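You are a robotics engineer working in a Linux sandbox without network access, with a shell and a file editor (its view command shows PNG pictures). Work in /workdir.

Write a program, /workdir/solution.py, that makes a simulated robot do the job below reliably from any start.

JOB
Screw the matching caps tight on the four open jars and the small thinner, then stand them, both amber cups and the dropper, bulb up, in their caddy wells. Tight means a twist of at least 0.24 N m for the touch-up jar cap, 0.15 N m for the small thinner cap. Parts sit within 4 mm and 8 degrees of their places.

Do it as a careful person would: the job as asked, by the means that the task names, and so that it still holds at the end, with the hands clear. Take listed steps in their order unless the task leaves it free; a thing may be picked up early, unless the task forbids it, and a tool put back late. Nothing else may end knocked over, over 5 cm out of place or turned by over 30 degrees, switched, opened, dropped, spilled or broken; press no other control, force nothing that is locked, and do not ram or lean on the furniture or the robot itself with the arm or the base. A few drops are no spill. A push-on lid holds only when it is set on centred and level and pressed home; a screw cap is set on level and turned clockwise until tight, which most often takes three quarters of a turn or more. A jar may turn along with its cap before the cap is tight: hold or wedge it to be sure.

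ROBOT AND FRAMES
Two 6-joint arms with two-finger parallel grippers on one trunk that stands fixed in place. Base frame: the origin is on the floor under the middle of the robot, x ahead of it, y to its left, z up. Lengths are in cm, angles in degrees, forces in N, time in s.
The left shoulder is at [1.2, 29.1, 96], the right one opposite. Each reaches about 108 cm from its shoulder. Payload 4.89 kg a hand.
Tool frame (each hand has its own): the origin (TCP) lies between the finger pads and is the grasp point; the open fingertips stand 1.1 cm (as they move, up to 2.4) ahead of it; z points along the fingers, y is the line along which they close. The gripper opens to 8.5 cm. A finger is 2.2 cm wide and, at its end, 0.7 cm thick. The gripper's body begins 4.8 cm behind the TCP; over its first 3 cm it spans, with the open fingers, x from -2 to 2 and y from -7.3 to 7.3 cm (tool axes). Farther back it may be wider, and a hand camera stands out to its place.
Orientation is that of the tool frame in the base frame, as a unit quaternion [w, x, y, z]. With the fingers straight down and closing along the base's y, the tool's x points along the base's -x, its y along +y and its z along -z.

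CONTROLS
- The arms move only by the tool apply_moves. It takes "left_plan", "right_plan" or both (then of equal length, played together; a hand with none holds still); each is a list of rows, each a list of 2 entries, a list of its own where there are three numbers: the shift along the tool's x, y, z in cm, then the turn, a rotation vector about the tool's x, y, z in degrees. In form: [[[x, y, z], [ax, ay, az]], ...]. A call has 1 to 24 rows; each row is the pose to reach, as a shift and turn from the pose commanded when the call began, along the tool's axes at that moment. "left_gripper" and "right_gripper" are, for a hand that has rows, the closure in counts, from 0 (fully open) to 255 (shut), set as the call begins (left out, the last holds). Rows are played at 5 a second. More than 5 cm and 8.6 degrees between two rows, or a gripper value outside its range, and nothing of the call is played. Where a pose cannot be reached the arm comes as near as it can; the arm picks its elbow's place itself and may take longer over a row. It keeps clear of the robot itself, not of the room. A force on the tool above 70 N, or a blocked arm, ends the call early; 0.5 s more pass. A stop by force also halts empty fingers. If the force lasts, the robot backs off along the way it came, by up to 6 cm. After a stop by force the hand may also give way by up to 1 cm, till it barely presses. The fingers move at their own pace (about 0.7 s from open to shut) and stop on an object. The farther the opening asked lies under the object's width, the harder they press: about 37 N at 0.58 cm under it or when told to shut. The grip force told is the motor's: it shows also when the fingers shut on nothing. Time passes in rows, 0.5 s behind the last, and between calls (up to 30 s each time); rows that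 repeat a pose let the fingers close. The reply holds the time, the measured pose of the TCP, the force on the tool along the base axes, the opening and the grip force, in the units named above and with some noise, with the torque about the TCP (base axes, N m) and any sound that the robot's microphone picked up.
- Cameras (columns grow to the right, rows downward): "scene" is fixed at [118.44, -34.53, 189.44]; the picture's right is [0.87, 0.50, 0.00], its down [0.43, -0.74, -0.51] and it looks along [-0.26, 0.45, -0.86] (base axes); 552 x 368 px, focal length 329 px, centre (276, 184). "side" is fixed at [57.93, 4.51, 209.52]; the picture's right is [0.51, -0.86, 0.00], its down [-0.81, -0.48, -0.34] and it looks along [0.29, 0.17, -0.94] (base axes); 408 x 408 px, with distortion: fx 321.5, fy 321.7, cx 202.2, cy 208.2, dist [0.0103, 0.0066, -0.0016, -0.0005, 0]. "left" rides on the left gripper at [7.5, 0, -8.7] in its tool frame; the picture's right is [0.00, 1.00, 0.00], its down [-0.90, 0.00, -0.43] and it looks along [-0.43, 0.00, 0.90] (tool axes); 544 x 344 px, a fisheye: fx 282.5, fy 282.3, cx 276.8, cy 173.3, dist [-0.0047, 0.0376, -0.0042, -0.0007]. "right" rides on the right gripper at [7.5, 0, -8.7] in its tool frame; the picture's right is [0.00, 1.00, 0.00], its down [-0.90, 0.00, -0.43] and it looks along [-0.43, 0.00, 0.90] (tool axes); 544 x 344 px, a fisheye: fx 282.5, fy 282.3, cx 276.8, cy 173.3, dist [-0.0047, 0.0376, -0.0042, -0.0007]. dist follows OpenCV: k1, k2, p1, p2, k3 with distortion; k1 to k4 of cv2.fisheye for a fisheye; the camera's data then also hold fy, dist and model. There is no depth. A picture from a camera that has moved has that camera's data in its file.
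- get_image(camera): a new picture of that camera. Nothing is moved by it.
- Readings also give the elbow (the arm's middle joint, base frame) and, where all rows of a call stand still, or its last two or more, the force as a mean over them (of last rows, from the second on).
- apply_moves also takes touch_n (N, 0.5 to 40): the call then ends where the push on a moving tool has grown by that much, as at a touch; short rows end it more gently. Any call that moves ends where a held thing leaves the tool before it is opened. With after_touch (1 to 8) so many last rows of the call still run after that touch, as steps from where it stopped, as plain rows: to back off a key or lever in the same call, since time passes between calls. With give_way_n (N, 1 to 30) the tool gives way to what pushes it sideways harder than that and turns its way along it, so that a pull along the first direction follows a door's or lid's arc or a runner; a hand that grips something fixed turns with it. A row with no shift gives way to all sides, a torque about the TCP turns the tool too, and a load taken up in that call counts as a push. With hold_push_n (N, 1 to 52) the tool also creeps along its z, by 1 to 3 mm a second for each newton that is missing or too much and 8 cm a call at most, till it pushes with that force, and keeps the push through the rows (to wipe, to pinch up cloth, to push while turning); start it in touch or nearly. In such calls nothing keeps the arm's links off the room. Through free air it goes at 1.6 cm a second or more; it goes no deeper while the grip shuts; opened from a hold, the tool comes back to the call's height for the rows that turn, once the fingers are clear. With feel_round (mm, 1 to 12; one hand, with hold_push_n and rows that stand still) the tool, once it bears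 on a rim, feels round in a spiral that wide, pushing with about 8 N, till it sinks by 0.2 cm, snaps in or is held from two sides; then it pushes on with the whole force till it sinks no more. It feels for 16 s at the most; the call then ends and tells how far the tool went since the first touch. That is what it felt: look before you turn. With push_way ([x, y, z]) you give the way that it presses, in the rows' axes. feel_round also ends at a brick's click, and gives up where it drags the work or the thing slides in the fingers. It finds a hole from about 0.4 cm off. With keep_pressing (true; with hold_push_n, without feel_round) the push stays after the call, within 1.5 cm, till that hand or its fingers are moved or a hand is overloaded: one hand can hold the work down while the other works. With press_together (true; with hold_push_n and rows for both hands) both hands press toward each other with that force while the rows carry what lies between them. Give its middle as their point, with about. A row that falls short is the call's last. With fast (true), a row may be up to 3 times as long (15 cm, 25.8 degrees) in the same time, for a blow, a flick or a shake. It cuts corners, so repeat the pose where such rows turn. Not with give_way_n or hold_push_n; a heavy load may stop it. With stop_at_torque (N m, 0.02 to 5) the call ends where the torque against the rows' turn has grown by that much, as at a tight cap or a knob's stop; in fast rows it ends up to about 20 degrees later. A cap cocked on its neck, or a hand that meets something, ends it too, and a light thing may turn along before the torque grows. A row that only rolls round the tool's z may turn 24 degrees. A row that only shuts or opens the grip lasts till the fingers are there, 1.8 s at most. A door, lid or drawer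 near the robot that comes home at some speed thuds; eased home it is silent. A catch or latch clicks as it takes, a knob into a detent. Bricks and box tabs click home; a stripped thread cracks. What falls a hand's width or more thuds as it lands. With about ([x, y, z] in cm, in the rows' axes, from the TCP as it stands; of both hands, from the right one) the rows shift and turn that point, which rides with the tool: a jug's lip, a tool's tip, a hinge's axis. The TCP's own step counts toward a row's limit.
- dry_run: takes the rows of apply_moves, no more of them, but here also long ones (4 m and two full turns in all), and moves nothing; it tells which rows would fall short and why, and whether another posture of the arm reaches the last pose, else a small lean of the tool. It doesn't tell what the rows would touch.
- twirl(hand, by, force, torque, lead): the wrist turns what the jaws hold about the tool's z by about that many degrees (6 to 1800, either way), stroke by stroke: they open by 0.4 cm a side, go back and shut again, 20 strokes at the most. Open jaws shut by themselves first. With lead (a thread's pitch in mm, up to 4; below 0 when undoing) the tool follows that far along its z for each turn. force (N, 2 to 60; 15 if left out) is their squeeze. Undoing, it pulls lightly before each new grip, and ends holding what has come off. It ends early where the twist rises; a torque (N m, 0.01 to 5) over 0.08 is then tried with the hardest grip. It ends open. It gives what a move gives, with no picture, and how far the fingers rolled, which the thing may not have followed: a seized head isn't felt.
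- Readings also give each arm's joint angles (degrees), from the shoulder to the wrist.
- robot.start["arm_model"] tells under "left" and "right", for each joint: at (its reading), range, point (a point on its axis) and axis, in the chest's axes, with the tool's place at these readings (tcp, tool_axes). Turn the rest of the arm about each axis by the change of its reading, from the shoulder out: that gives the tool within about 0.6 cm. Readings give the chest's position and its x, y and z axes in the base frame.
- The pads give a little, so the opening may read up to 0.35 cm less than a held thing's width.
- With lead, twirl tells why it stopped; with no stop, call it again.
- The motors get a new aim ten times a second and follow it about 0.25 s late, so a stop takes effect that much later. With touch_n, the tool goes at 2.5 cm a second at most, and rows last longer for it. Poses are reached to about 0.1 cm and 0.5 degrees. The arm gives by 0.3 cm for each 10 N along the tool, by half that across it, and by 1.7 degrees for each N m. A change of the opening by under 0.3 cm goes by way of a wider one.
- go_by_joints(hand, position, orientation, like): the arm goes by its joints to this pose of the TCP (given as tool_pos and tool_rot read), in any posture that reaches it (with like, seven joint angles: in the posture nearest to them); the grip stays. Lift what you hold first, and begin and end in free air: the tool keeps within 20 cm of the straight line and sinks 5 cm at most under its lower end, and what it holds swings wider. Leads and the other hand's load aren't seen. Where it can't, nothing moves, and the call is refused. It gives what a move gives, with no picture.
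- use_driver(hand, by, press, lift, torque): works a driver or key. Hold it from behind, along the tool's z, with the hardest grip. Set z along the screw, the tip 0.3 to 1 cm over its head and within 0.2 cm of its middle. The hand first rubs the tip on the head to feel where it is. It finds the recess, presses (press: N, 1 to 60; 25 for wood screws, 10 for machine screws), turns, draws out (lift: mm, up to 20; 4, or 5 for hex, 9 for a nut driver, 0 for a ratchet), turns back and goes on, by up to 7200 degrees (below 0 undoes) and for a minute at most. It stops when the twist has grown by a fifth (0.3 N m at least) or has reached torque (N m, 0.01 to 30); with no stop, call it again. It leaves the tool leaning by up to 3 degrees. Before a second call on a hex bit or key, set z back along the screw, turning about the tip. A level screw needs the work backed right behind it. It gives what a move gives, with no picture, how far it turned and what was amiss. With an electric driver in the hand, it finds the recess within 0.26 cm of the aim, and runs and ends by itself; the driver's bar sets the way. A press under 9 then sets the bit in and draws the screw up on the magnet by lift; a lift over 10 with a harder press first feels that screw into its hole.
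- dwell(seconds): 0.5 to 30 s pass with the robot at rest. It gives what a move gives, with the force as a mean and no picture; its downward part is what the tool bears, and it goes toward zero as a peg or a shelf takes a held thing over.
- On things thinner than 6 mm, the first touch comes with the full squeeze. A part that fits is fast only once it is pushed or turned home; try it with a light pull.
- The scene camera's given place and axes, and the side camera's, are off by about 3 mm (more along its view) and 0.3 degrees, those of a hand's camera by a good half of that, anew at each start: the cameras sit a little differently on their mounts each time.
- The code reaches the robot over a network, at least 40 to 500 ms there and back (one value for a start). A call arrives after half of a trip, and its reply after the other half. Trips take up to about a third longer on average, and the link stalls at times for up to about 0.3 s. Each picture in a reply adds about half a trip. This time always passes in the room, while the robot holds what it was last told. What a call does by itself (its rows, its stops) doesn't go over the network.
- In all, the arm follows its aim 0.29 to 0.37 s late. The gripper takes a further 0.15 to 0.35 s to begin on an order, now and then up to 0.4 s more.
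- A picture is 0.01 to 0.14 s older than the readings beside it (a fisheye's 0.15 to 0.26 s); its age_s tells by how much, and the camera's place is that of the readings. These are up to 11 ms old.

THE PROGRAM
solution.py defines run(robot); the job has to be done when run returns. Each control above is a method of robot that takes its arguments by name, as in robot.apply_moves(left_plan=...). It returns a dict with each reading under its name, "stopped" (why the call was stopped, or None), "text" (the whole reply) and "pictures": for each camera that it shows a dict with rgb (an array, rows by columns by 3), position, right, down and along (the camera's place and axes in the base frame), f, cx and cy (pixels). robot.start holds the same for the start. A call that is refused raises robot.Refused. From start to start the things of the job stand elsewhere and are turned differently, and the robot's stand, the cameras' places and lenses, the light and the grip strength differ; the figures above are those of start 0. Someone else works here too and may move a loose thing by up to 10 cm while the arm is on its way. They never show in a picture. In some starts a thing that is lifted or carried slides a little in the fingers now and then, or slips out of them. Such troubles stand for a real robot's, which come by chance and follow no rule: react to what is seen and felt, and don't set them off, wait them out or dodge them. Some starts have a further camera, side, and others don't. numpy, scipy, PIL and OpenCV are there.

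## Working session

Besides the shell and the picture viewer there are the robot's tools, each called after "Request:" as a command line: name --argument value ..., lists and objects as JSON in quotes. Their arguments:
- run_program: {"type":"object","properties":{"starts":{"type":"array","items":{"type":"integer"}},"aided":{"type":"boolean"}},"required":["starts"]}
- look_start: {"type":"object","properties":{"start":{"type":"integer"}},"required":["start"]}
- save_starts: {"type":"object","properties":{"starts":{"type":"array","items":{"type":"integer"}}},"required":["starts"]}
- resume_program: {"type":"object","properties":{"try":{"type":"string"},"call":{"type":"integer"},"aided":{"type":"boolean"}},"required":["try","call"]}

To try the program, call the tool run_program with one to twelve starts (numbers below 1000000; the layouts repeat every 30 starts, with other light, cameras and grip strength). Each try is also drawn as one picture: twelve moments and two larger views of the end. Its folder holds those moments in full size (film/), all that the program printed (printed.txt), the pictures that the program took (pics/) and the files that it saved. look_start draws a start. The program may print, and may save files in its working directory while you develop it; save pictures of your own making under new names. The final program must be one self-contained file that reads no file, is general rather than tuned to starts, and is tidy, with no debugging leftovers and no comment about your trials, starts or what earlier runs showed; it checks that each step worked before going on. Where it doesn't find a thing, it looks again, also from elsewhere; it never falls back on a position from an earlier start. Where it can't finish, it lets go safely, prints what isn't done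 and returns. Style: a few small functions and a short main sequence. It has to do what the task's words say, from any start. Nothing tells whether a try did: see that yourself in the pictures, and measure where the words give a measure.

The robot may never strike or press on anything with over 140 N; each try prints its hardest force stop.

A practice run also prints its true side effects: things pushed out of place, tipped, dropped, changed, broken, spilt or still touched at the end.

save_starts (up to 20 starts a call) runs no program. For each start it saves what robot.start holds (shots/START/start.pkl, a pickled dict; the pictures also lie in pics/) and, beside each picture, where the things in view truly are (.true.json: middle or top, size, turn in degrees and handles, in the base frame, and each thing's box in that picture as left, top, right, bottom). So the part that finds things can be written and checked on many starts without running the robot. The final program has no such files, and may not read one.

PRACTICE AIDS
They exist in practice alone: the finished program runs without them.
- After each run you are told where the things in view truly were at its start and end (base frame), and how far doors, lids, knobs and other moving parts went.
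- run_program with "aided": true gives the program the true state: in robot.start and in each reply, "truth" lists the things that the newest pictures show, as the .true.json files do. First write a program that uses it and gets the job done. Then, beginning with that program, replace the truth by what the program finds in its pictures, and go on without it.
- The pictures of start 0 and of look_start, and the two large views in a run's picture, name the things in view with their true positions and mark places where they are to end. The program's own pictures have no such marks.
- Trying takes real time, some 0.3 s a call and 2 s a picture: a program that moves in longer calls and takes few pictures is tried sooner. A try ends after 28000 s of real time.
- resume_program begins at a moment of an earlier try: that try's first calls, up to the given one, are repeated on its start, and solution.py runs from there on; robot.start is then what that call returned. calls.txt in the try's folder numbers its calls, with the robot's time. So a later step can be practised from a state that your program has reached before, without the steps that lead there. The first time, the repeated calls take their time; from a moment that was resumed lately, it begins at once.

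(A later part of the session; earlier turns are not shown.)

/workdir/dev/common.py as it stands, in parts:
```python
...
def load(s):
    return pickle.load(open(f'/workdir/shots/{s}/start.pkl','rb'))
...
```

View /workdir/pics/m1.png

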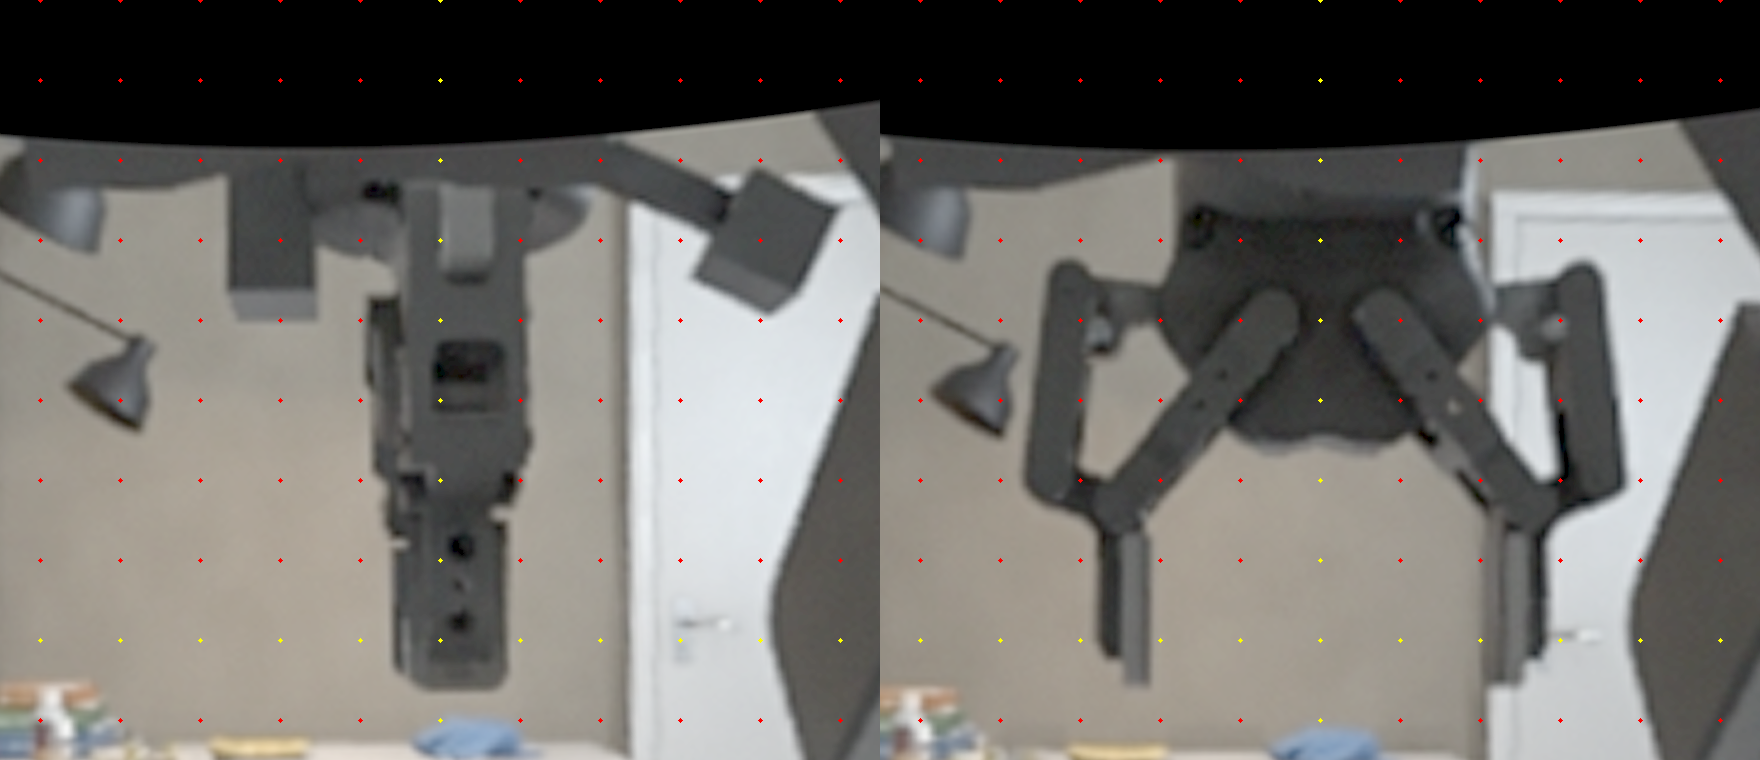

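View /workdir/pics/m2.png

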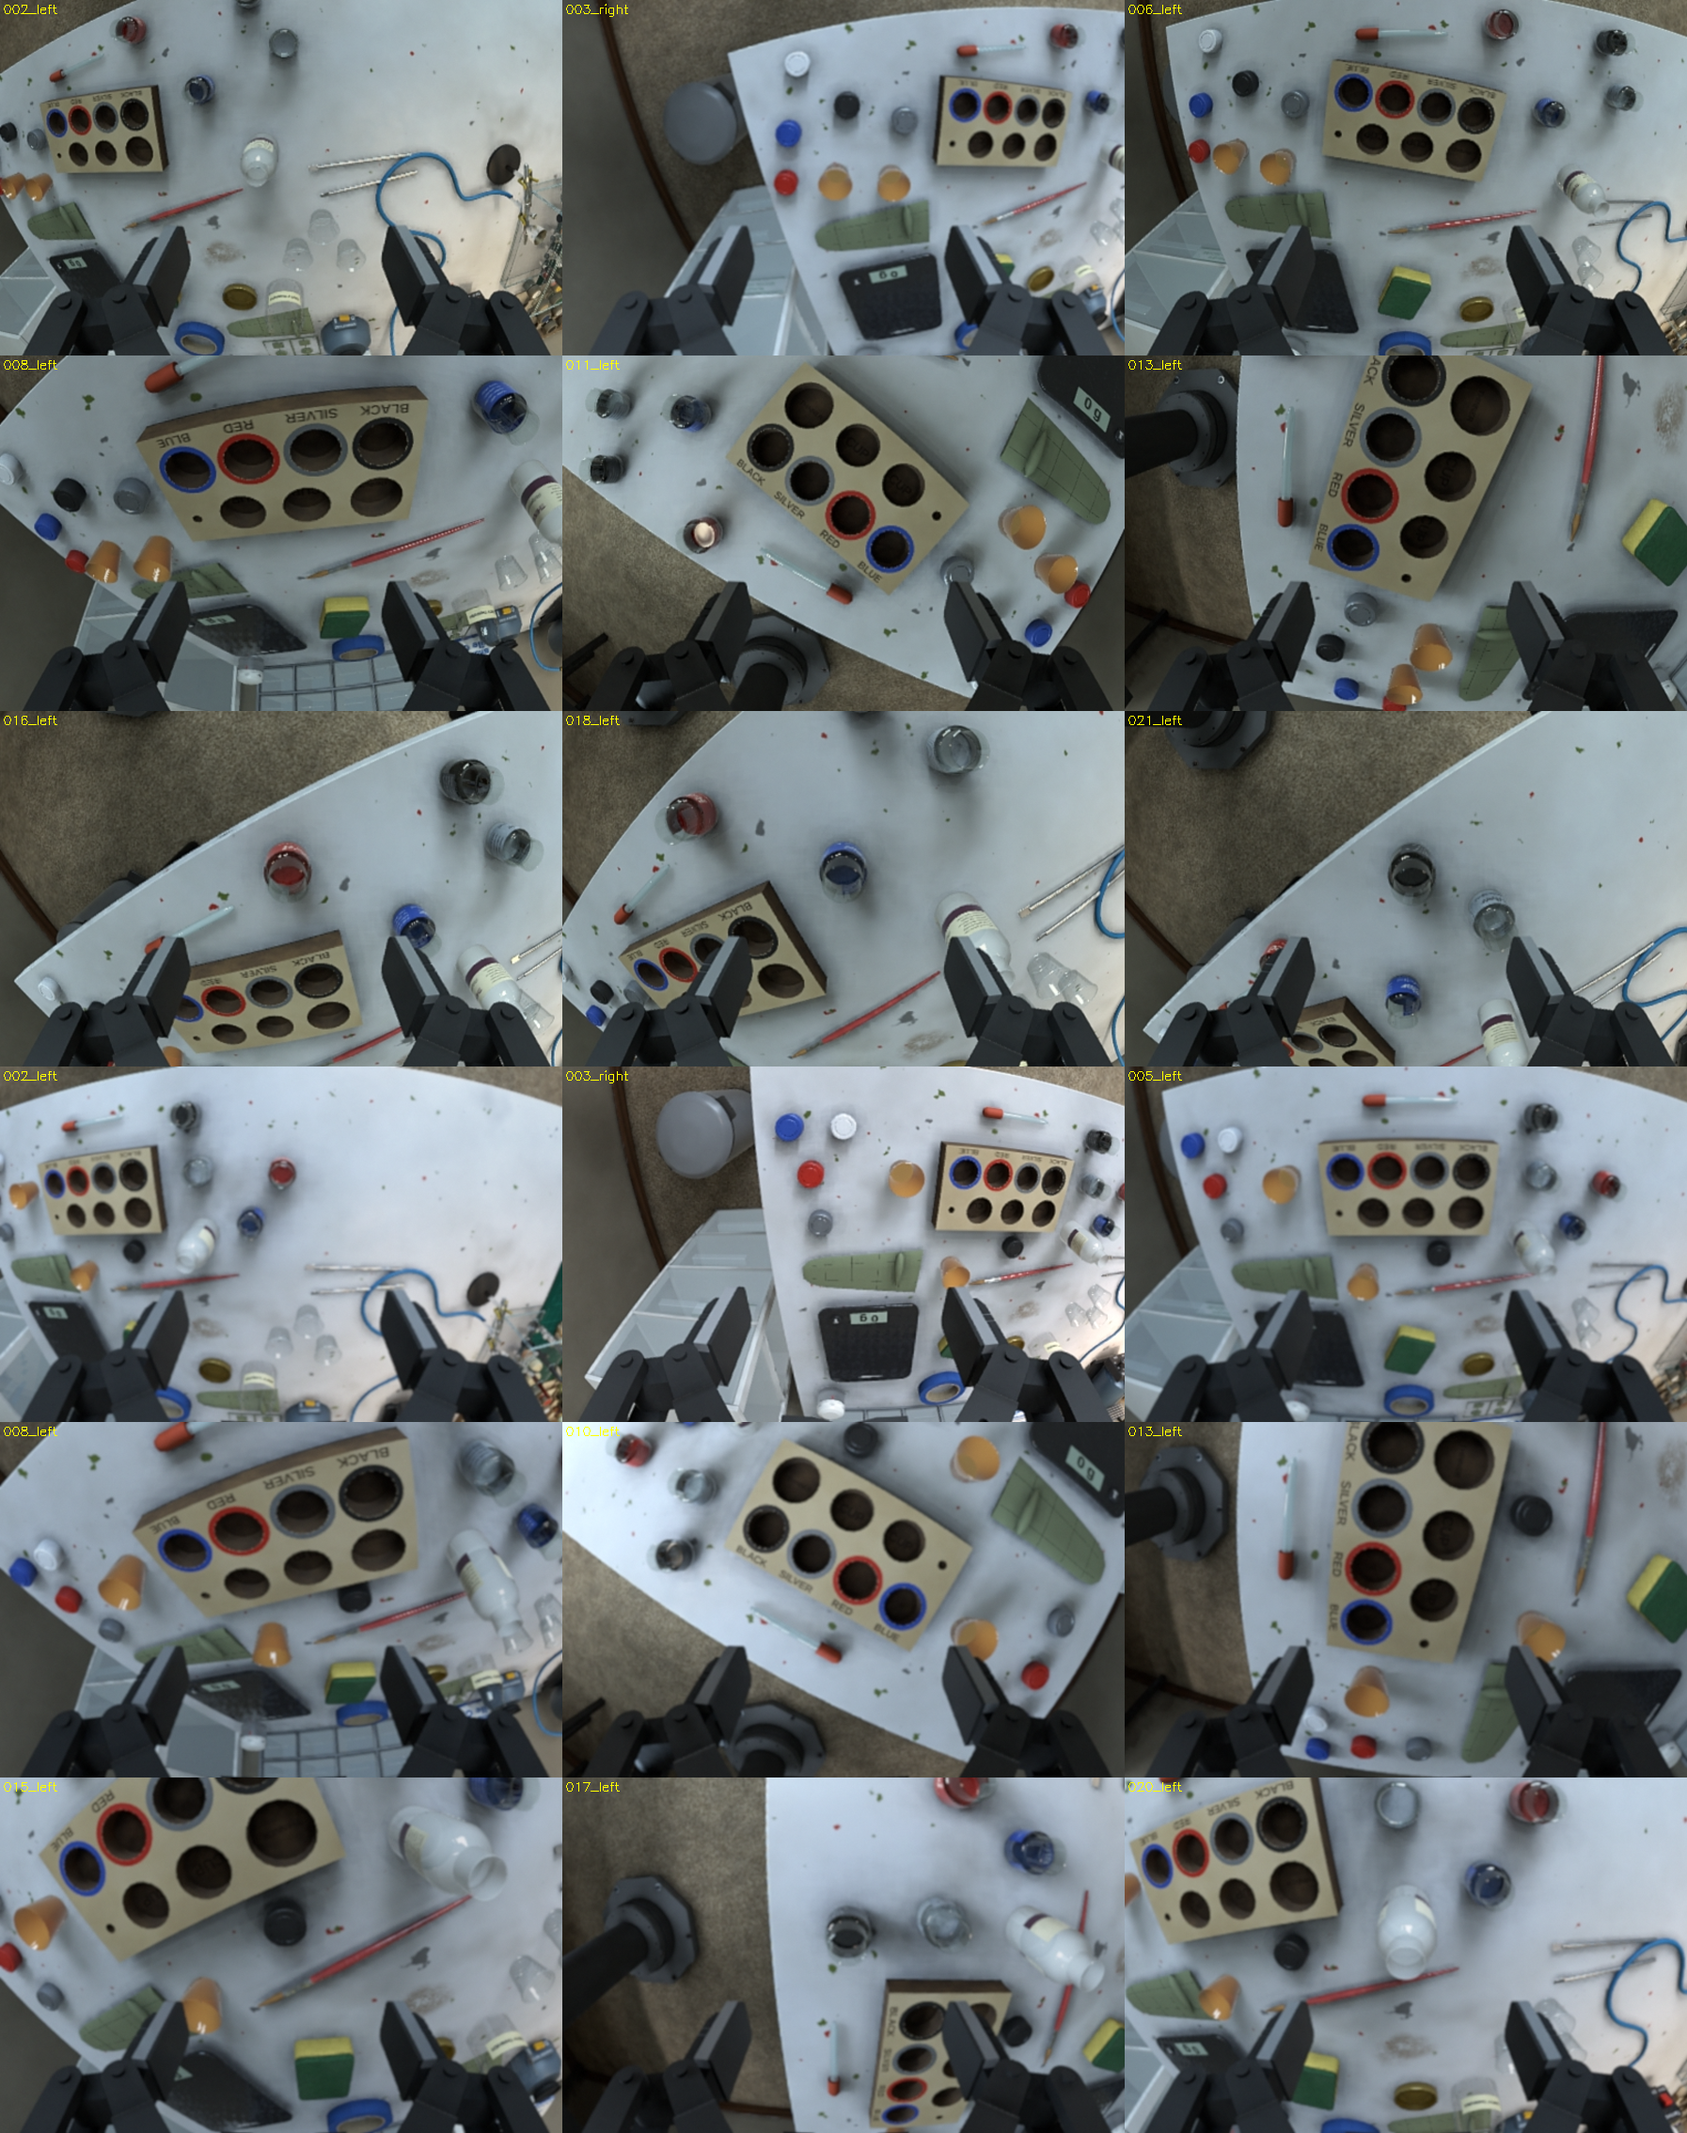

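```bash
mkdir -p /workdir/src; cd /workdir; cat > dev/cal0.py <<'E'
import sys,glob,pickle,numpy as np,cv2
from scipy.spatial.transform import Rotation
from scipy.optimize import least_squares
np.set_printoptions(suppress=True,linewidth=200,precision=3)
class View:
    def __init__(s,pic,mount=np.zeros(6)):
        s.pic=pic; s.rgb=pic['rgb'].astype(np.float32); s.mount(mount)
    def mount(s,m):
        ax=np.array([s.pic['right'],s.pic['down'],s.pic['along']],float).T
        s.origin=np.array(s.pic['position'])+ax@m[:3]; s.axes=ax@Rotation.from_rotvec(m[3:],degrees=True).as_matrix()
    def pixels(s,P):
        c=s.pic; x,y,z=np.moveaxis((P-s.origin)@s.axes,-1,0)
        r=np.hypot(x,y)+1e-9;t=np.arctan2(r,z);k=c['dist'];t2=t*t
        g=t*(1+t2*(k[0]+t2*(k[1]+t2*(k[2]+t2*k[3]))))/r
        return np.stack([c['f']*g*x+c['cx'],c['fy']*g*y+c['cy']],-1)
    def sample(s,uv):
        f=uv.reshape(-1,uv.shape[-2],2).astype(np.float32)
        return cv2.remap(s.rgb,f[...,0],f[...,1],cv2.INTER_LINEAR,borderValue=(np.nan,)*3).reshape(uv.shape[:-1]+(3,))
W=np.array([[-2.6,-7.245,2.22],[-2.6,-2.415,2.22],[-2.6,2.415,2.22],[-2.6,7.245,2.22],[2.63,-8.47,.44],[2.63,-4.23,1.95],[2.63,1.19,1.95],[2.63,7.03,2.2]])
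def wells(c,W=W):
    a=np.radians(c[3]); return np.c_[W[:,:2]@np.array([[np.cos(a),np.sin(a)],[-np.sin(a),np.cos(a)]])+c[:2],np.full(len(W),c[2])]
def ring(v,p,r,span):
    a=np.linspace(0,2*np.pi,40,endpoint=False); e=np.c_[np.cos(a),np.sin(a),0*a]; d=np.arange(-span,span+.01,.03)
    uv=v.pixels(p+e[:,None]*(r+d)[:,None]); c=v.sample(uv)
    if np.isnan(c).mean()>0.2 or (uv[...,1]>200).mean()>0.1: return None
    tan=np.nanmedian(v.sample(v.pixels(p+e[None]*(r+.35))),axis=(0,1))
    t=np.nan_to_num(np.linalg.norm(c-tan,axis=-1)/np.linalg.norm(tan))
    t=np.minimum(t,0.6)
    g=(t[:,:-4]-t[:,4:])*(t[:,4:]<0.25); i=g.argmax(1); w=np.maximum(g-0.5*g.max(1,keepdims=True),0)*(np.abs(np.arange(g.shape[1])-i[:,None])<5)
    o=(w*d[2:-2]).sum(1)/(w.sum(1)+1e-9); good=g.max(1)>0.04
    A=np.c_[e[:,:2],np.ones(len(a))]; wt=good*1.
    for k in range(6):
        x=np.linalg.lstsq(A*wt[:,None],o*wt,rcond=None)[0]; res=o-A@x; wt=good/np.sqrt(1+(res/max(.03,.2/2**k))**4)
    return p+[x[0],x[1],0],r+x[2],(good&(abs(res)<.06)).mean()
if __name__=='__main__':
  allobs=[];sols=[]
  for run in sorted(glob.glob('/workdir/runs/006_*')):
    S=[pickle.load(open(f,'rb')) for f in sorted(glob.glob(run+'/shot*')) if 'look' not in f]
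    t=[x for x in pickle.load(open(run+'/start.pkl','rb'))['truth'] if x['name']=='paint caddy'][0]
    tc=np.r_[t['centre'][:2],76.4,t['yaw']+90]
    V=[(View(s['pic']),s['cam']=='right') for s in S]
    x=np.r_[tc,np.zeros(12)]
    for it,span in enumerate((.7,.35,.25)):
        obs=[]
        for v,h in V:
            v.mount(x[4+6*h:10+6*h])
            for k,p in enumerate(wells(x)):
                o=ring(v,p,W[k,2],min(span,.4) if k==4 else span)
                if o and o[2]>.6: obs.append((v,h,k,v.pixels(o[0]),o[1]))
        def res(x,obs=obs,V=V,W=W):
            for v,h in V: v.mount(x[4+6*h:10+6*h])
            P=wells(x,W)
            return np.r_[np.concatenate([v.pixels(P[k])-uv for v,h,k,uv,r in obs])/0.3,x[4:]/np.tile([.25,.25,.3,.3,.3,.3],2)]
        sol=least_squares(res,x,loss='soft_l1'); x=sol.x
    sd=np.sqrt(np.diag(np.linalg.inv(sol.jac.T@sol.jac)))
    print(run[-8:],len(obs),'rms',np.sqrt(np.mean((sol.fun[:-12]*.3)**2)).round(2),'err',x[:4]-tc,'mounts',x[4:10],x[10:])
    allobs.append((res,x,obs))
  print('sd',sd)
  def big(y):
    Wn=W.copy(); Wn[:,:2]+=y[:16].reshape(8,2)
    return np.concatenate([r(y[16+16*i:32+16*i],W=Wn) for i,(r,_,_) in enumerate(allobs)]+[y[:16]/.3])
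  sol=least_squares(big,np.r_[np.zeros(16),np.concatenate([x for _,x,_ in allobs])],loss='soft_l1',max_nfev=8)
  print(W[:,:2]+sol.x[:16].reshape(8,2)); print(sol.x[16:].reshape(-1,16)[:,:4], np.sqrt(np.mean(sol.fun**2))*.3)
  print([np.median([o[4] for _,_,ob in allobs for o in ob if o[2]==k]).round(3) for k in range(8)])
E
time python3 dev/cal0.py
```

```text
6_start0 75 rms 0.28 err [ 0.196 -0.081  0.001 -0.286] mounts [-0.031 -0.06   0.025 -0.468  0.238  0.192] [ 0.033 -0.034 -0.198 -0.209 -0.14  -0.117]
6_start1 76 rms 0.48 err [ 0.07  -0.13   0.202  0.22 ] mounts [ 0.045  0.213 -0.191  0.185  0.081 -0.186] [ 0.118  0.278 -0.031  0.417  0.148  0.033]
_start13 74 rms 0.36 err [ 0.188  0.004 -0.009 -0.028] mounts [ 0.074 -0.157  0.015 -0.145  0.239  0.171] [ 0.256  0.21   0.009  0.332 -0.006 -0.043]
_start16 76 rms 0.38 err [ 0.116 -0.072  0.046  0.287] mounts [ 0.085  0.167  0.048 -0.088  0.174 -0.013] [-0.004  0.062  0.163 -0.167 -0.009  0.134]
_start19 76 rms 0.35 err [ 0.193 -0.06   0.249 -0.129] mounts [-0.211  0.481 -0.089  0.262  0.383  0.112] [ 0.023  0.128 -0.311 -0.067 -0.13  -0.151]
6_start9 74 rms 0.41 err [ 0.187 -0.055  0.124  0.126] mounts [-0.178 -0.044 -0.087  0.195  0.443  0.263] [-0.11  -0.057 -0.116  0.001  0.263  0.186]
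sd [0.017 0.006 0.05  0.066 0.032 0.068 0.053 0.119 0.06  0.051 0.037 0.059 0.051 0.095 0.066 0.053]
[[-2.592 -7.231]
 [-2.593 -2.413]
 [-2.589  2.399]
 [-2.586  7.22 ]
 [ 2.615 -8.432]
 [ 2.621 -4.219]
 [ 2.623  1.189]
 [ 2.62   7.008]]
[[ 89.996   9.323  76.405 -16.279]
 [ 74.971   0.168  76.602 -45.794]
 [ 88.988  13.009  76.387  -0.025]
 [ 67.916  -0.572  76.447 -51.714]
 [ 91.296   9.944  76.633   3.874]
 [ 79.091   9.245  76.516 -10.871]] 0.3634578945620165
[np.float64(2.253), np.float64(2.253), np.float64(2.245), np.float64(2.269), np.float64(0.453), np.float64(1.983), np.float64(1.986), np.float64(2.247)]
real	0m7.010s
user	0m7.091s
sys	0m0.209s
```

```bash
cd /workdir; ls; ls dev src runs; cat dev/kin0.py; cat dev/common.py
```

```text
dev
pics
runs
shots
solution.py
src
start0
dev:
base0.py
cal0.py
common.py
kin0.py
mont.py
p1.py
p2.py

runs:
003_start28
004_start28
005_start28
006_start0
006_start1
006_start13
006_start16
006_start19
006_start9

src:
import numpy as np, pickle, time, json
from scipy.spatial.transform import Rotation as Rot
np.set_printoptions(suppress=True,linewidth=200)
SIDE={'left':-1.0,'right':1.0}
STILL=[[0,0,0],[0,0,0]]
def frame(pose):
    pose=np.asarray(pose,float)
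    a,t=np.radians(pose[...,3]),np.radians(pose[...,4])
    ca,sa,ct,st=np.cos(a),np.sin(a),np.cos(t),np.sin(t)
    return np.stack([np.stack([-ca*ct,-sa*ct,-st],-1),np.stack([-sa,ca,0*a],-1),np.stack([ca*st,sa*st,-ct],-1)],-1)
def joints(hand,pose):
    pose=np.asarray(pose,float)*[1,SIDE[hand],1,SIDE[hand],1]
    R=frame(pose); c=pose[...,:3]-24.2*R[...,2]-[6,-42,96]
    d=np.maximum(np.hypot(c[...,0],c[...,1]),13.5)
    q1=np.arctan2(c[...,1],c[...,0])-np.arcsin(13.4/d)
    a=np.radians(pose[...,3])-q1; t=np.radians(pose[...,4])
    side=np.arcsin(np.sin(a)*np.sin(t)); pitch=-np.arctan2(np.cos(a)*np.sin(t),np.cos(t))
    roll=np.arctan2(np.sin(a)*np.cos(t),np.cos(a)); roll+=2*np.pi*np.round((a-roll)/(2*np.pi))
    r=np.sqrt(d*d-13.4**2)-10*np.cos(pitch); h=c[...,2]+10*np.sin(pitch)
    span=np.hypot(r,h)
    el=np.arccos(np.clip((span**2-42.5**2-39.2**2)/(2*42.5*39.2),-1,1))
    q2=np.arctan2(r,h)-np.arctan2(39.2*np.sin(el),42.5+39.2*np.cos(el))
    return np.degrees(np.stack([q1,q2,el,q2+el-pitch,np.pi/2-side,-roll],-1)),span
def ok(hand,pose,far=80.5):
    q,span=joints(hand,pose)
    return (span<far)&(q[...,2]<145)&(q[...,3]<175)&(q[...,3]>-20)&(np.abs(q[...,4]-90)<73)&(np.abs(q[...,5])<171)
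def quat_R(q): return Rot.from_quat([q[1],q[2],q[3],q[0]]).as_matrix()
def counts(w): return int(np.clip(round((8.52-w)*30),0,255))
class B:
    def __init__(s,robot):
        s.r=robot; s.last=robot.start; s.n=0; s.watch=[]; s.t0=time.time()
        s.cmd={h:np.r_[s.last[h+'_tool_pos'],0,0] for h in SIDE}
        for h in SIDE: s.sync(h)
    def meas(s,h):
        R=quat_R(s.last[h+'_tool_rot']); a=np.degrees(np.arctan2(-R[0,1],R[1,1])); a+=360*np.round((s.cmd[h][3]-a)/360)
        return np.r_[s.last[h+'_tool_pos'],a,np.degrees(np.arctan2(-R[2,0],-R[2,2]))]
    def sync(s,h): s.cmd[h]=s.meas(h)
    def call(s,name,**k):
        r=getattr(s.r,name)(**k)
        if 'left_tool_pos' in r: s.last=r
        return r
    def rep(s,h,tag=''):
        r=s.last
        std=('clock','left_','right_','chest','left j','right j','stopped')
        extra=[l for l in r['text'].split('\n') if not l.startswith(std)]
        print(f"{tag} t{r['clock']} rt{time.time()-s.t0:.0f} {h} p{np.round(s.meas(h),2)} F{r[h+'_contact_force']} M{r[h+'_moment']} w{r[h+'_gripper_width']} g{r[h+'_grasp_force']}",(r['stopped'] or '')[:150],extra or '')
        if 'truth' in r and s.watch:
            print('      ',[(t['name'][-7:],t['centre'],t.get('yaw'),t.get('tilt')) for t in r['truth'] if any(np.hypot(t['centre'][0]-w[0],t['centre'][1]-w[1])<3 for w in s.watch)])
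    def play(s,paths,tag='',**k):
        n=max(len(p) for p in paths.values())
        paths={h:np.vstack([p]+[p[-1:]]*(n-len(p))) for h,p in paths.items()}
        for i in range(0,n,24):
            for h,p in paths.items():
                p=p[i:i+24]; R0=frame(s.cmd[h])
                k[h+'_plan']=np.stack([(p[:,:3]-s.cmd[h][:3])@R0,Rot.from_matrix(R0.T@frame(p)).as_rotvec(degrees=True)],1).tolist()
                s.cmd[h]=p[-1].copy()
            r=s.call('apply_moves',**k)
            for h in paths:
                e=s.meas(h)-s.cmd[h]
                s.rep(h,tag+f' e{np.round(e,2)}')
                if r['stopped'] or np.abs(e[:3]).max()>0.8 or np.abs(e[3:]).max()>3: s.sync(h)
            if r['stopped']: break
        return r
    def line(s,a,b,step,ang):
        d=np.asarray(b,float)-a; n=max(1,int(np.ceil(max(np.linalg.norm(d[:3])/step,np.hypot(d[3],d[4])/ang))))
        return a+d*np.arange(1,n+1)[:,None]/n
    def go(s,h,*ways,w=None,step=4.5,ang=8,hold=0,**k):
        P=[s.cmd[h][None]]
        for p in ways: P.append(s.line(P[-1][-1],p,step,ang))
        P=np.vstack(P[1:]+[P[-1][-1:]]*hold)
        if w is not None: k[h+'_gripper']=counts(w)
        return s.play({h:P},'go',**k)
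    def both(s,l,r,step=4.5,ang=8,hold=0,**k):
        P={h:s.line(s.cmd[h],p,step,ang) for h,p in (('left',l),('right',r))}
        return s.play({h:np.vstack([p]+[p[-1:]]*hold) for h,p in P.items()},'both',**k)
    def grip(s,h,w,**k): return s.go(h,s.cmd[h],w=w,**k)
    def settle(s,h,p,tol=0.06):
        for i in range(2):
            e=np.array(p)-s.meas(h)
            if np.linalg.norm(e[:2])<tol: break
            s.go(h,s.cmd[h]+e*[1,1,1,0,0])
    def shot(s,cam,name=None):
        r=s.call('get_image',camera=cam)
        s.n+=1
        pickle.dump({'pic':r['pictures'][cam],'cam':cam,'read':{k:v for k,v in s.last.items() if k not in('pictures','truth')},'truth':r.get('truth'),'cmd':dict(s.cmd)},open(f'shot_{s.n:03d}_{name or cam}.pkl','wb'))
        return r
def things(t,name): return [x for x in t if x['name']==name]
import json,glob,pickle,numpy as np,cv2
def load(s):
    return pickle.load(open(f'/workdir/shots/{s}/start.pkl','rb'))
def truth(s):
    th={}
    for f in glob.glob(f'/workdir/shots/{s}/pics/*.true.json'):
        for t in json.load(open(f))['things']:
            th[(t['name'],tuple(t['centre']))]=t
    return [th[k] for k in sorted(th)]
def project(c,P):
    P=np.asarray(P,float)-np.asarray(c['position'])
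    x=P@np.asarray(c['right']);y=P@np.asarray(c['down']);z=P@np.asarray(c['along'])
    fx=c['f'];fy=c.get('fy',fx)
    if c.get('model')=='fisheye':
        r=np.hypot(x,y)+1e-12;t=np.arctan2(r,z);k=c['dist'];t2=t*t
        td=t*(1+t2*(k[0]+t2*(k[1]+t2*(k[2]+t2*k[3]))))
        u=td*x/r;v=td*y/r
    else:
        u=x/z;v=y/z
        if 'dist' in c:
            k1,k2,p1,p2,k3=c['dist'];r2=u*u+v*v;g=1+r2*(k1+r2*(k2+r2*k3))
            u,v=u*g+2*p1*u*v+p2*(r2+2*u*u),v*g+p1*(r2+2*v*v)+2*p2*u*v
    return np.stack([fx*u+c['cx'],fy*v+c['cy']],-1)
def topview(c,z,x0,x1,y0,y1,ppc):
    xs=np.arange(x1,x0,-1/ppc);ys=np.arange(y1,y0,-1/ppc)
    X,Y=np.meshgrid(xs,ys,indexing='ij')
    uv=project(c,np.stack([X,Y,np.full_like(X,z)],-1)).astype(np.float32)
    return cv2.remap(c['rgb'],uv[...,0],uv[...,1],cv2.INTER_CUBIC)
```

```bash
cd /workdir; cat dev/p2.py; cat dev/cal0.py
```

```text
def cam_pose(h,target,dist,A,T,ahead=14):
    """pose whose camera sees target at dist, `ahead` degrees off the tool's z"""
    R=frame([0,0,0,A,T]); a=np.radians(ahead)
    return np.r_[np.asarray(target)-R@(np.array([7.5,0,-8.7])+dist*np.array([-np.sin(a),0,np.cos(a)])),A,T]
def first_ok(h,poses):
    for p in poses:
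        if ok(h,p): return p
def run(robot):
    b=B(robot); T=robot.start['truth']; rng=np.random.default_rng(int(abs(robot.start['left_tool_pos'][0])*100))
    pickle.dump(robot.start,open('start.pkl','wb'))
    cad=things(T,'paint caddy')[0]; c=np.array(cad['centre'])+[0,0,1.2]; A=cad['yaw']+90
    u=np.array([-np.sin(np.radians(A)),np.cos(np.radians(A)),0])
    F=dict(step=8,ang=16,fast=True,hold=2)
    def sv(h,du,dist=36): return first_ok(h,[cam_pose(h,c+du*u,dist,A,t) for t in range(0,50,5)]+[cam_pose(h,c+du*u,dist,0,t) for t in range(0,50,5)])
    home={'left':np.array([55,35,102,0,0.]),'right':np.array([55,-35,102,0,0.])}
    b.both(sv('left',27),sv('right',-22),**F); b.shot('left','survey'); b.shot('right','survey')
    for h in ('left','right'):
        o='left' if h=='right' else 'right'; s=SIDE[h]
        views=[first_ok(h,[cam_pose(h,c,d,a,t+dt) for dt in np.arange(0,50,5)*np.sign(t+.1)]) for d,a,t in ((34,0,0),(22,s*20,25),(26,s*150,-15),(22,s*80,0))]
        for i,v in enumerate(views):
            if v is None: print('no view',h,i); continue
            if i==0: b.both(*( (v,home[o]) if h=='left' else (home[o],v)),**F)
            else: b.go(h,v,**F)
            b.shot(h,'calib')
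        items=[t for t in T if any(k in t['name'] for k in ('jar','thinner','amber','dropper'))]
        items=[t for t in items if ((np.array(t['centre'])-c)@u>2)==(h=='left')]
        items.sort(key=lambda t:abs((np.array(t['centre'])-c)@u))
        for t in items:
            a0=rng.uniform(-60,60)+s*30; top=t['foot_top_z'][1]
            ps=[np.r_[np.r_[t['centre'][:2],top]-frame([0,0,0,a,tl])[:,2]*max(7,(87.5-top)/np.cos(np.radians(tl))),a,tl] for tl in range(0,41,5) for a in (a0,s*25)]
            p=first_ok(h,ps)
            if p is None: print('no look',t); continue
            b.go(h,p,**F); b.shot(h,'look')
        b.go(h,b.cmd[h]+[-4,0,8,0,0],**F)
import sys,glob,pickle,numpy as np,cv2
from scipy.spatial.transform import Rotation
from scipy.optimize import least_squares
np.set_printoptions(suppress=True,linewidth=200,precision=3)
class View:
    def __init__(s,pic,mount=np.zeros(6)):
        s.pic=pic; s.rgb=pic['rgb'].astype(np.float32); s.mount(mount)
    def mount(s,m):
        ax=np.array([s.pic['right'],s.pic['down'],s.pic['along']],float).T
        s.origin=np.array(s.pic['position'])+ax@m[:3]; s.axes=ax@Rotation.from_rotvec(m[3:],degrees=True).as_matrix()
    def pixels(s,P):
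        c=s.pic; x,y,z=np.moveaxis((P-s.origin)@s.axes,-1,0)
        r=np.hypot(x,y)+1e-9;t=np.arctan2(r,z);k=c['dist'];t2=t*t
        g=t*(1+t2*(k[0]+t2*(k[1]+t2*(k[2]+t2*k[3]))))/r
        return np.stack([c['f']*g*x+c['cx'],c['fy']*g*y+c['cy']],-1)
    def sample(s,uv):
        f=uv.reshape(-1,uv.shape[-2],2).astype(np.float32)
        return cv2.remap(s.rgb,f[...,0],f[...,1],cv2.INTER_LINEAR,borderValue=(np.nan,)*3).reshape(uv.shape[:-1]+(3,))
W=np.array([[-2.6,-7.245,2.22],[-2.6,-2.415,2.22],[-2.6,2.415,2.22],[-2.6,7.245,2.22],[2.63,-8.47,.44],[2.63,-4.23,1.95],[2.63,1.19,1.95],[2.63,7.03,2.2]])
def wells(c,W=W):
    a=np.radians(c[3]); return np.c_[W[:,:2]@np.array([[np.cos(a),np.sin(a)],[-np.sin(a),np.cos(a)]])+c[:2],np.full(len(W),c[2])]
def ring(v,p,r,span):
    a=np.linspace(0,2*np.pi,40,endpoint=False); e=np.c_[np.cos(a),np.sin(a),0*a]; d=np.arange(-span,span+.01,.03)
    uv=v.pixels(p+e[:,None]*(r+d)[:,None]); c=v.sample(uv)
    if np.isnan(c).mean()>0.2 or (uv[...,1]>200).mean()>0.1: return None
    tan=np.nanmedian(v.sample(v.pixels(p+e[None]*(r+.35))),axis=(0,1))
    t=np.nan_to_num(np.linalg.norm(c-tan,axis=-1)/np.linalg.norm(tan))
    t=np.minimum(t,0.6)
    g=(t[:,:-4]-t[:,4:])*(t[:,4:]<0.25); i=g.argmax(1); w=np.maximum(g-0.5*g.max(1,keepdims=True),0)*(np.abs(np.arange(g.shape[1])-i[:,None])<5)
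    o=(w*d[2:-2]).sum(1)/(w.sum(1)+1e-9); good=g.max(1)>0.04
    A=np.c_[e[:,:2],np.ones(len(a))]; wt=good*1.
    for k in range(6):
        x=np.linalg.lstsq(A*wt[:,None],o*wt,rcond=None)[0]; res=o-A@x; wt=good/np.sqrt(1+(res/max(.03,.2/2**k))**4)
    return p+[x[0],x[1],0],r+x[2],(good&(abs(res)<.06)).mean()
if __name__=='__main__':
  allobs=[];sols=[]
  for run in sorted(glob.glob('/workdir/runs/006_*')):
    S=[pickle.load(open(f,'rb')) for f in sorted(glob.glob(run+'/shot*')) if 'look' not in f]
    t=[x for x in pickle.load(open(run+'/start.pkl','rb'))['truth'] if x['name']=='paint caddy'][0]
    tc=np.r_[t['centre'][:2],76.4,t['yaw']+90]
    V=[(View(s['pic']),s['cam']=='right') for s in S]
    x=np.r_[tc,np.zeros(12)]
    for it,span in enumerate((.7,.35,.25)):
        obs=[]
        for v,h in V:
            v.mount(x[4+6*h:10+6*h])
            for k,p in enumerate(wells(x)):
                o=ring(v,p,W[k,2],min(span,.4) if k==4 else span)
                if o and o[2]>.6: obs.append((v,h,k,v.pixels(o[0]),o[1]))
        def res(x,obs=obs,V=V,W=W):
            for v,h in V: v.mount(x[4+6*h:10+6*h])
            P=wells(x,W)
            return np.r_[np.concatenate([v.pixels(P[k])-uv for v,h,k,uv,r in obs])/0.3,x[4:]/np.tile([.25,.25,.3,.3,.3,.3],2)]
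        sol=least_squares(res,x,loss='soft_l1'); x=sol.x
    sd=np.sqrt(np.diag(np.linalg.inv(sol.jac.T@sol.jac)))
    print(run[-8:],len(obs),'rms',np.sqrt(np.mean((sol.fun[:-12]*.3)**2)).round(2),'err',x[:4]-tc,'mounts',x[4:10],x[10:])
    allobs.append((res,x,obs))
  print('sd',sd)
  def big(y):
    Wn=W.copy(); Wn[:,:2]+=y[:16].reshape(8,2)
    return np.concatenate([r(y[16+16*i:32+16*i],W=Wn) for i,(r,_,_) in enumerate(allobs)]+[y[:16]/.3])
  sol=least_squares(big,np.r_[np.zeros(16),np.concatenate([x for _,x,_ in allobs])],loss='soft_l1',max_nfev=8)
  print(W[:,:2]+sol.x[:16].reshape(8,2)); print(sol.x[16:].reshape(-1,16)[:,:4], np.sqrt(np.mean(sol.fun**2))*.3)
  print([np.median([o[4] for _,_,ob in allobs for o in ob if o[2]==k]).round(3) for k in range(8)])
```

View /workdir/start0/pics/000_scene.png

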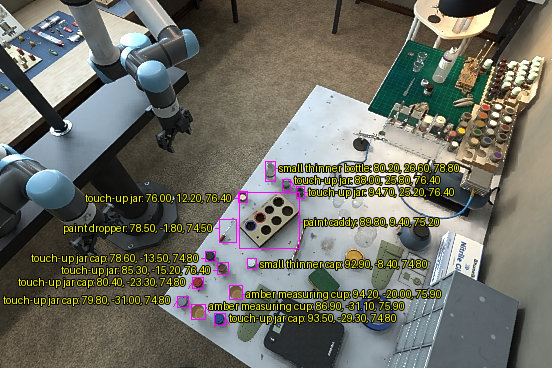

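```bash
cd /workdir; ls runs/006_start0 runs/006_start0/pics | head -70; cat dev/mont.py
```

```text
runs/006_start0:
calls.txt
film
film.png
pics
printed.txt
shot_001_survey.pkl
shot_002_survey.pkl
shot_003_calib.pkl
shot_004_calib.pkl
shot_005_calib.pkl
shot_006_calib.pkl
shot_007_look.pkl
shot_008_look.pkl
shot_009_look.pkl
shot_010_calib.pkl
shot_011_calib.pkl
shot_012_calib.pkl
shot_013_calib.pkl
shot_014_look.pkl
shot_015_look.pkl
shot_016_look.pkl
shot_017_look.pkl
shot_018_look.pkl
shot_019_look.pkl
shot_020_look.pkl
shot_021_look.pkl
shot_022_look.pkl
shot_023_look.pkl
solution.py
start.pkl

runs/006_start0/pics:
000_left.json
000_left.png
000_right.json
000_right.png
000_scene.json
000_scene.png
000_side.json
000_side.png
002_left.json
002_left.png
003_right.json
003_right.png
005_left.json
005_left.png
008_left.json
008_left.png
010_left.json
010_left.png
013_left.json
013_left.png
015_left.json
015_left.png
017_left.json
017_left.png
020_left.json
020_left.png
023_right.json
023_right.png
026_right.json
026_right.png
028_right.json
028_right.png
030_right.json
030_right.png
033_right.json
033_right.png
035_right.json
import sys,cv2,numpy as np
out=sys.argv[1]; cols=int(sys.argv[2]); sc=float(sys.argv[3]); fs=sys.argv[4:]
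ims=[]
for f in fs:
    im=cv2.imread(f); im=cv2.resize(im,None,fx=sc,fy=sc,interpolation=cv2.INTER_CUBIC if sc>1 else cv2.INTER_AREA)
    cv2.putText(im,f.split('/')[-1][:-4],(3,14),0,0.45,(0,255,255),1); ims.append(im)
H=max(i.shape[0] for i in ims);W=max(i.shape[1] for i in ims)
ims=[cv2.copyMakeBorder(i,0,H-i.shape[0],0,W-i.shape[1],0) for i in ims]
while len(ims)%cols: ims.append(ims[0]*0)
cv2.imwrite(out,np.vstack([np.hstack(ims[i:i+cols]) for i in range(0,len(ims),cols)]))
```

```bash
cd /workdir; python dev/mont.py /tmp/m.png 3 1 $(ls runs/006_start0/pics/*_{left,right}.png | sort | sed -n '3,14p')
```

```text
(no output)
```

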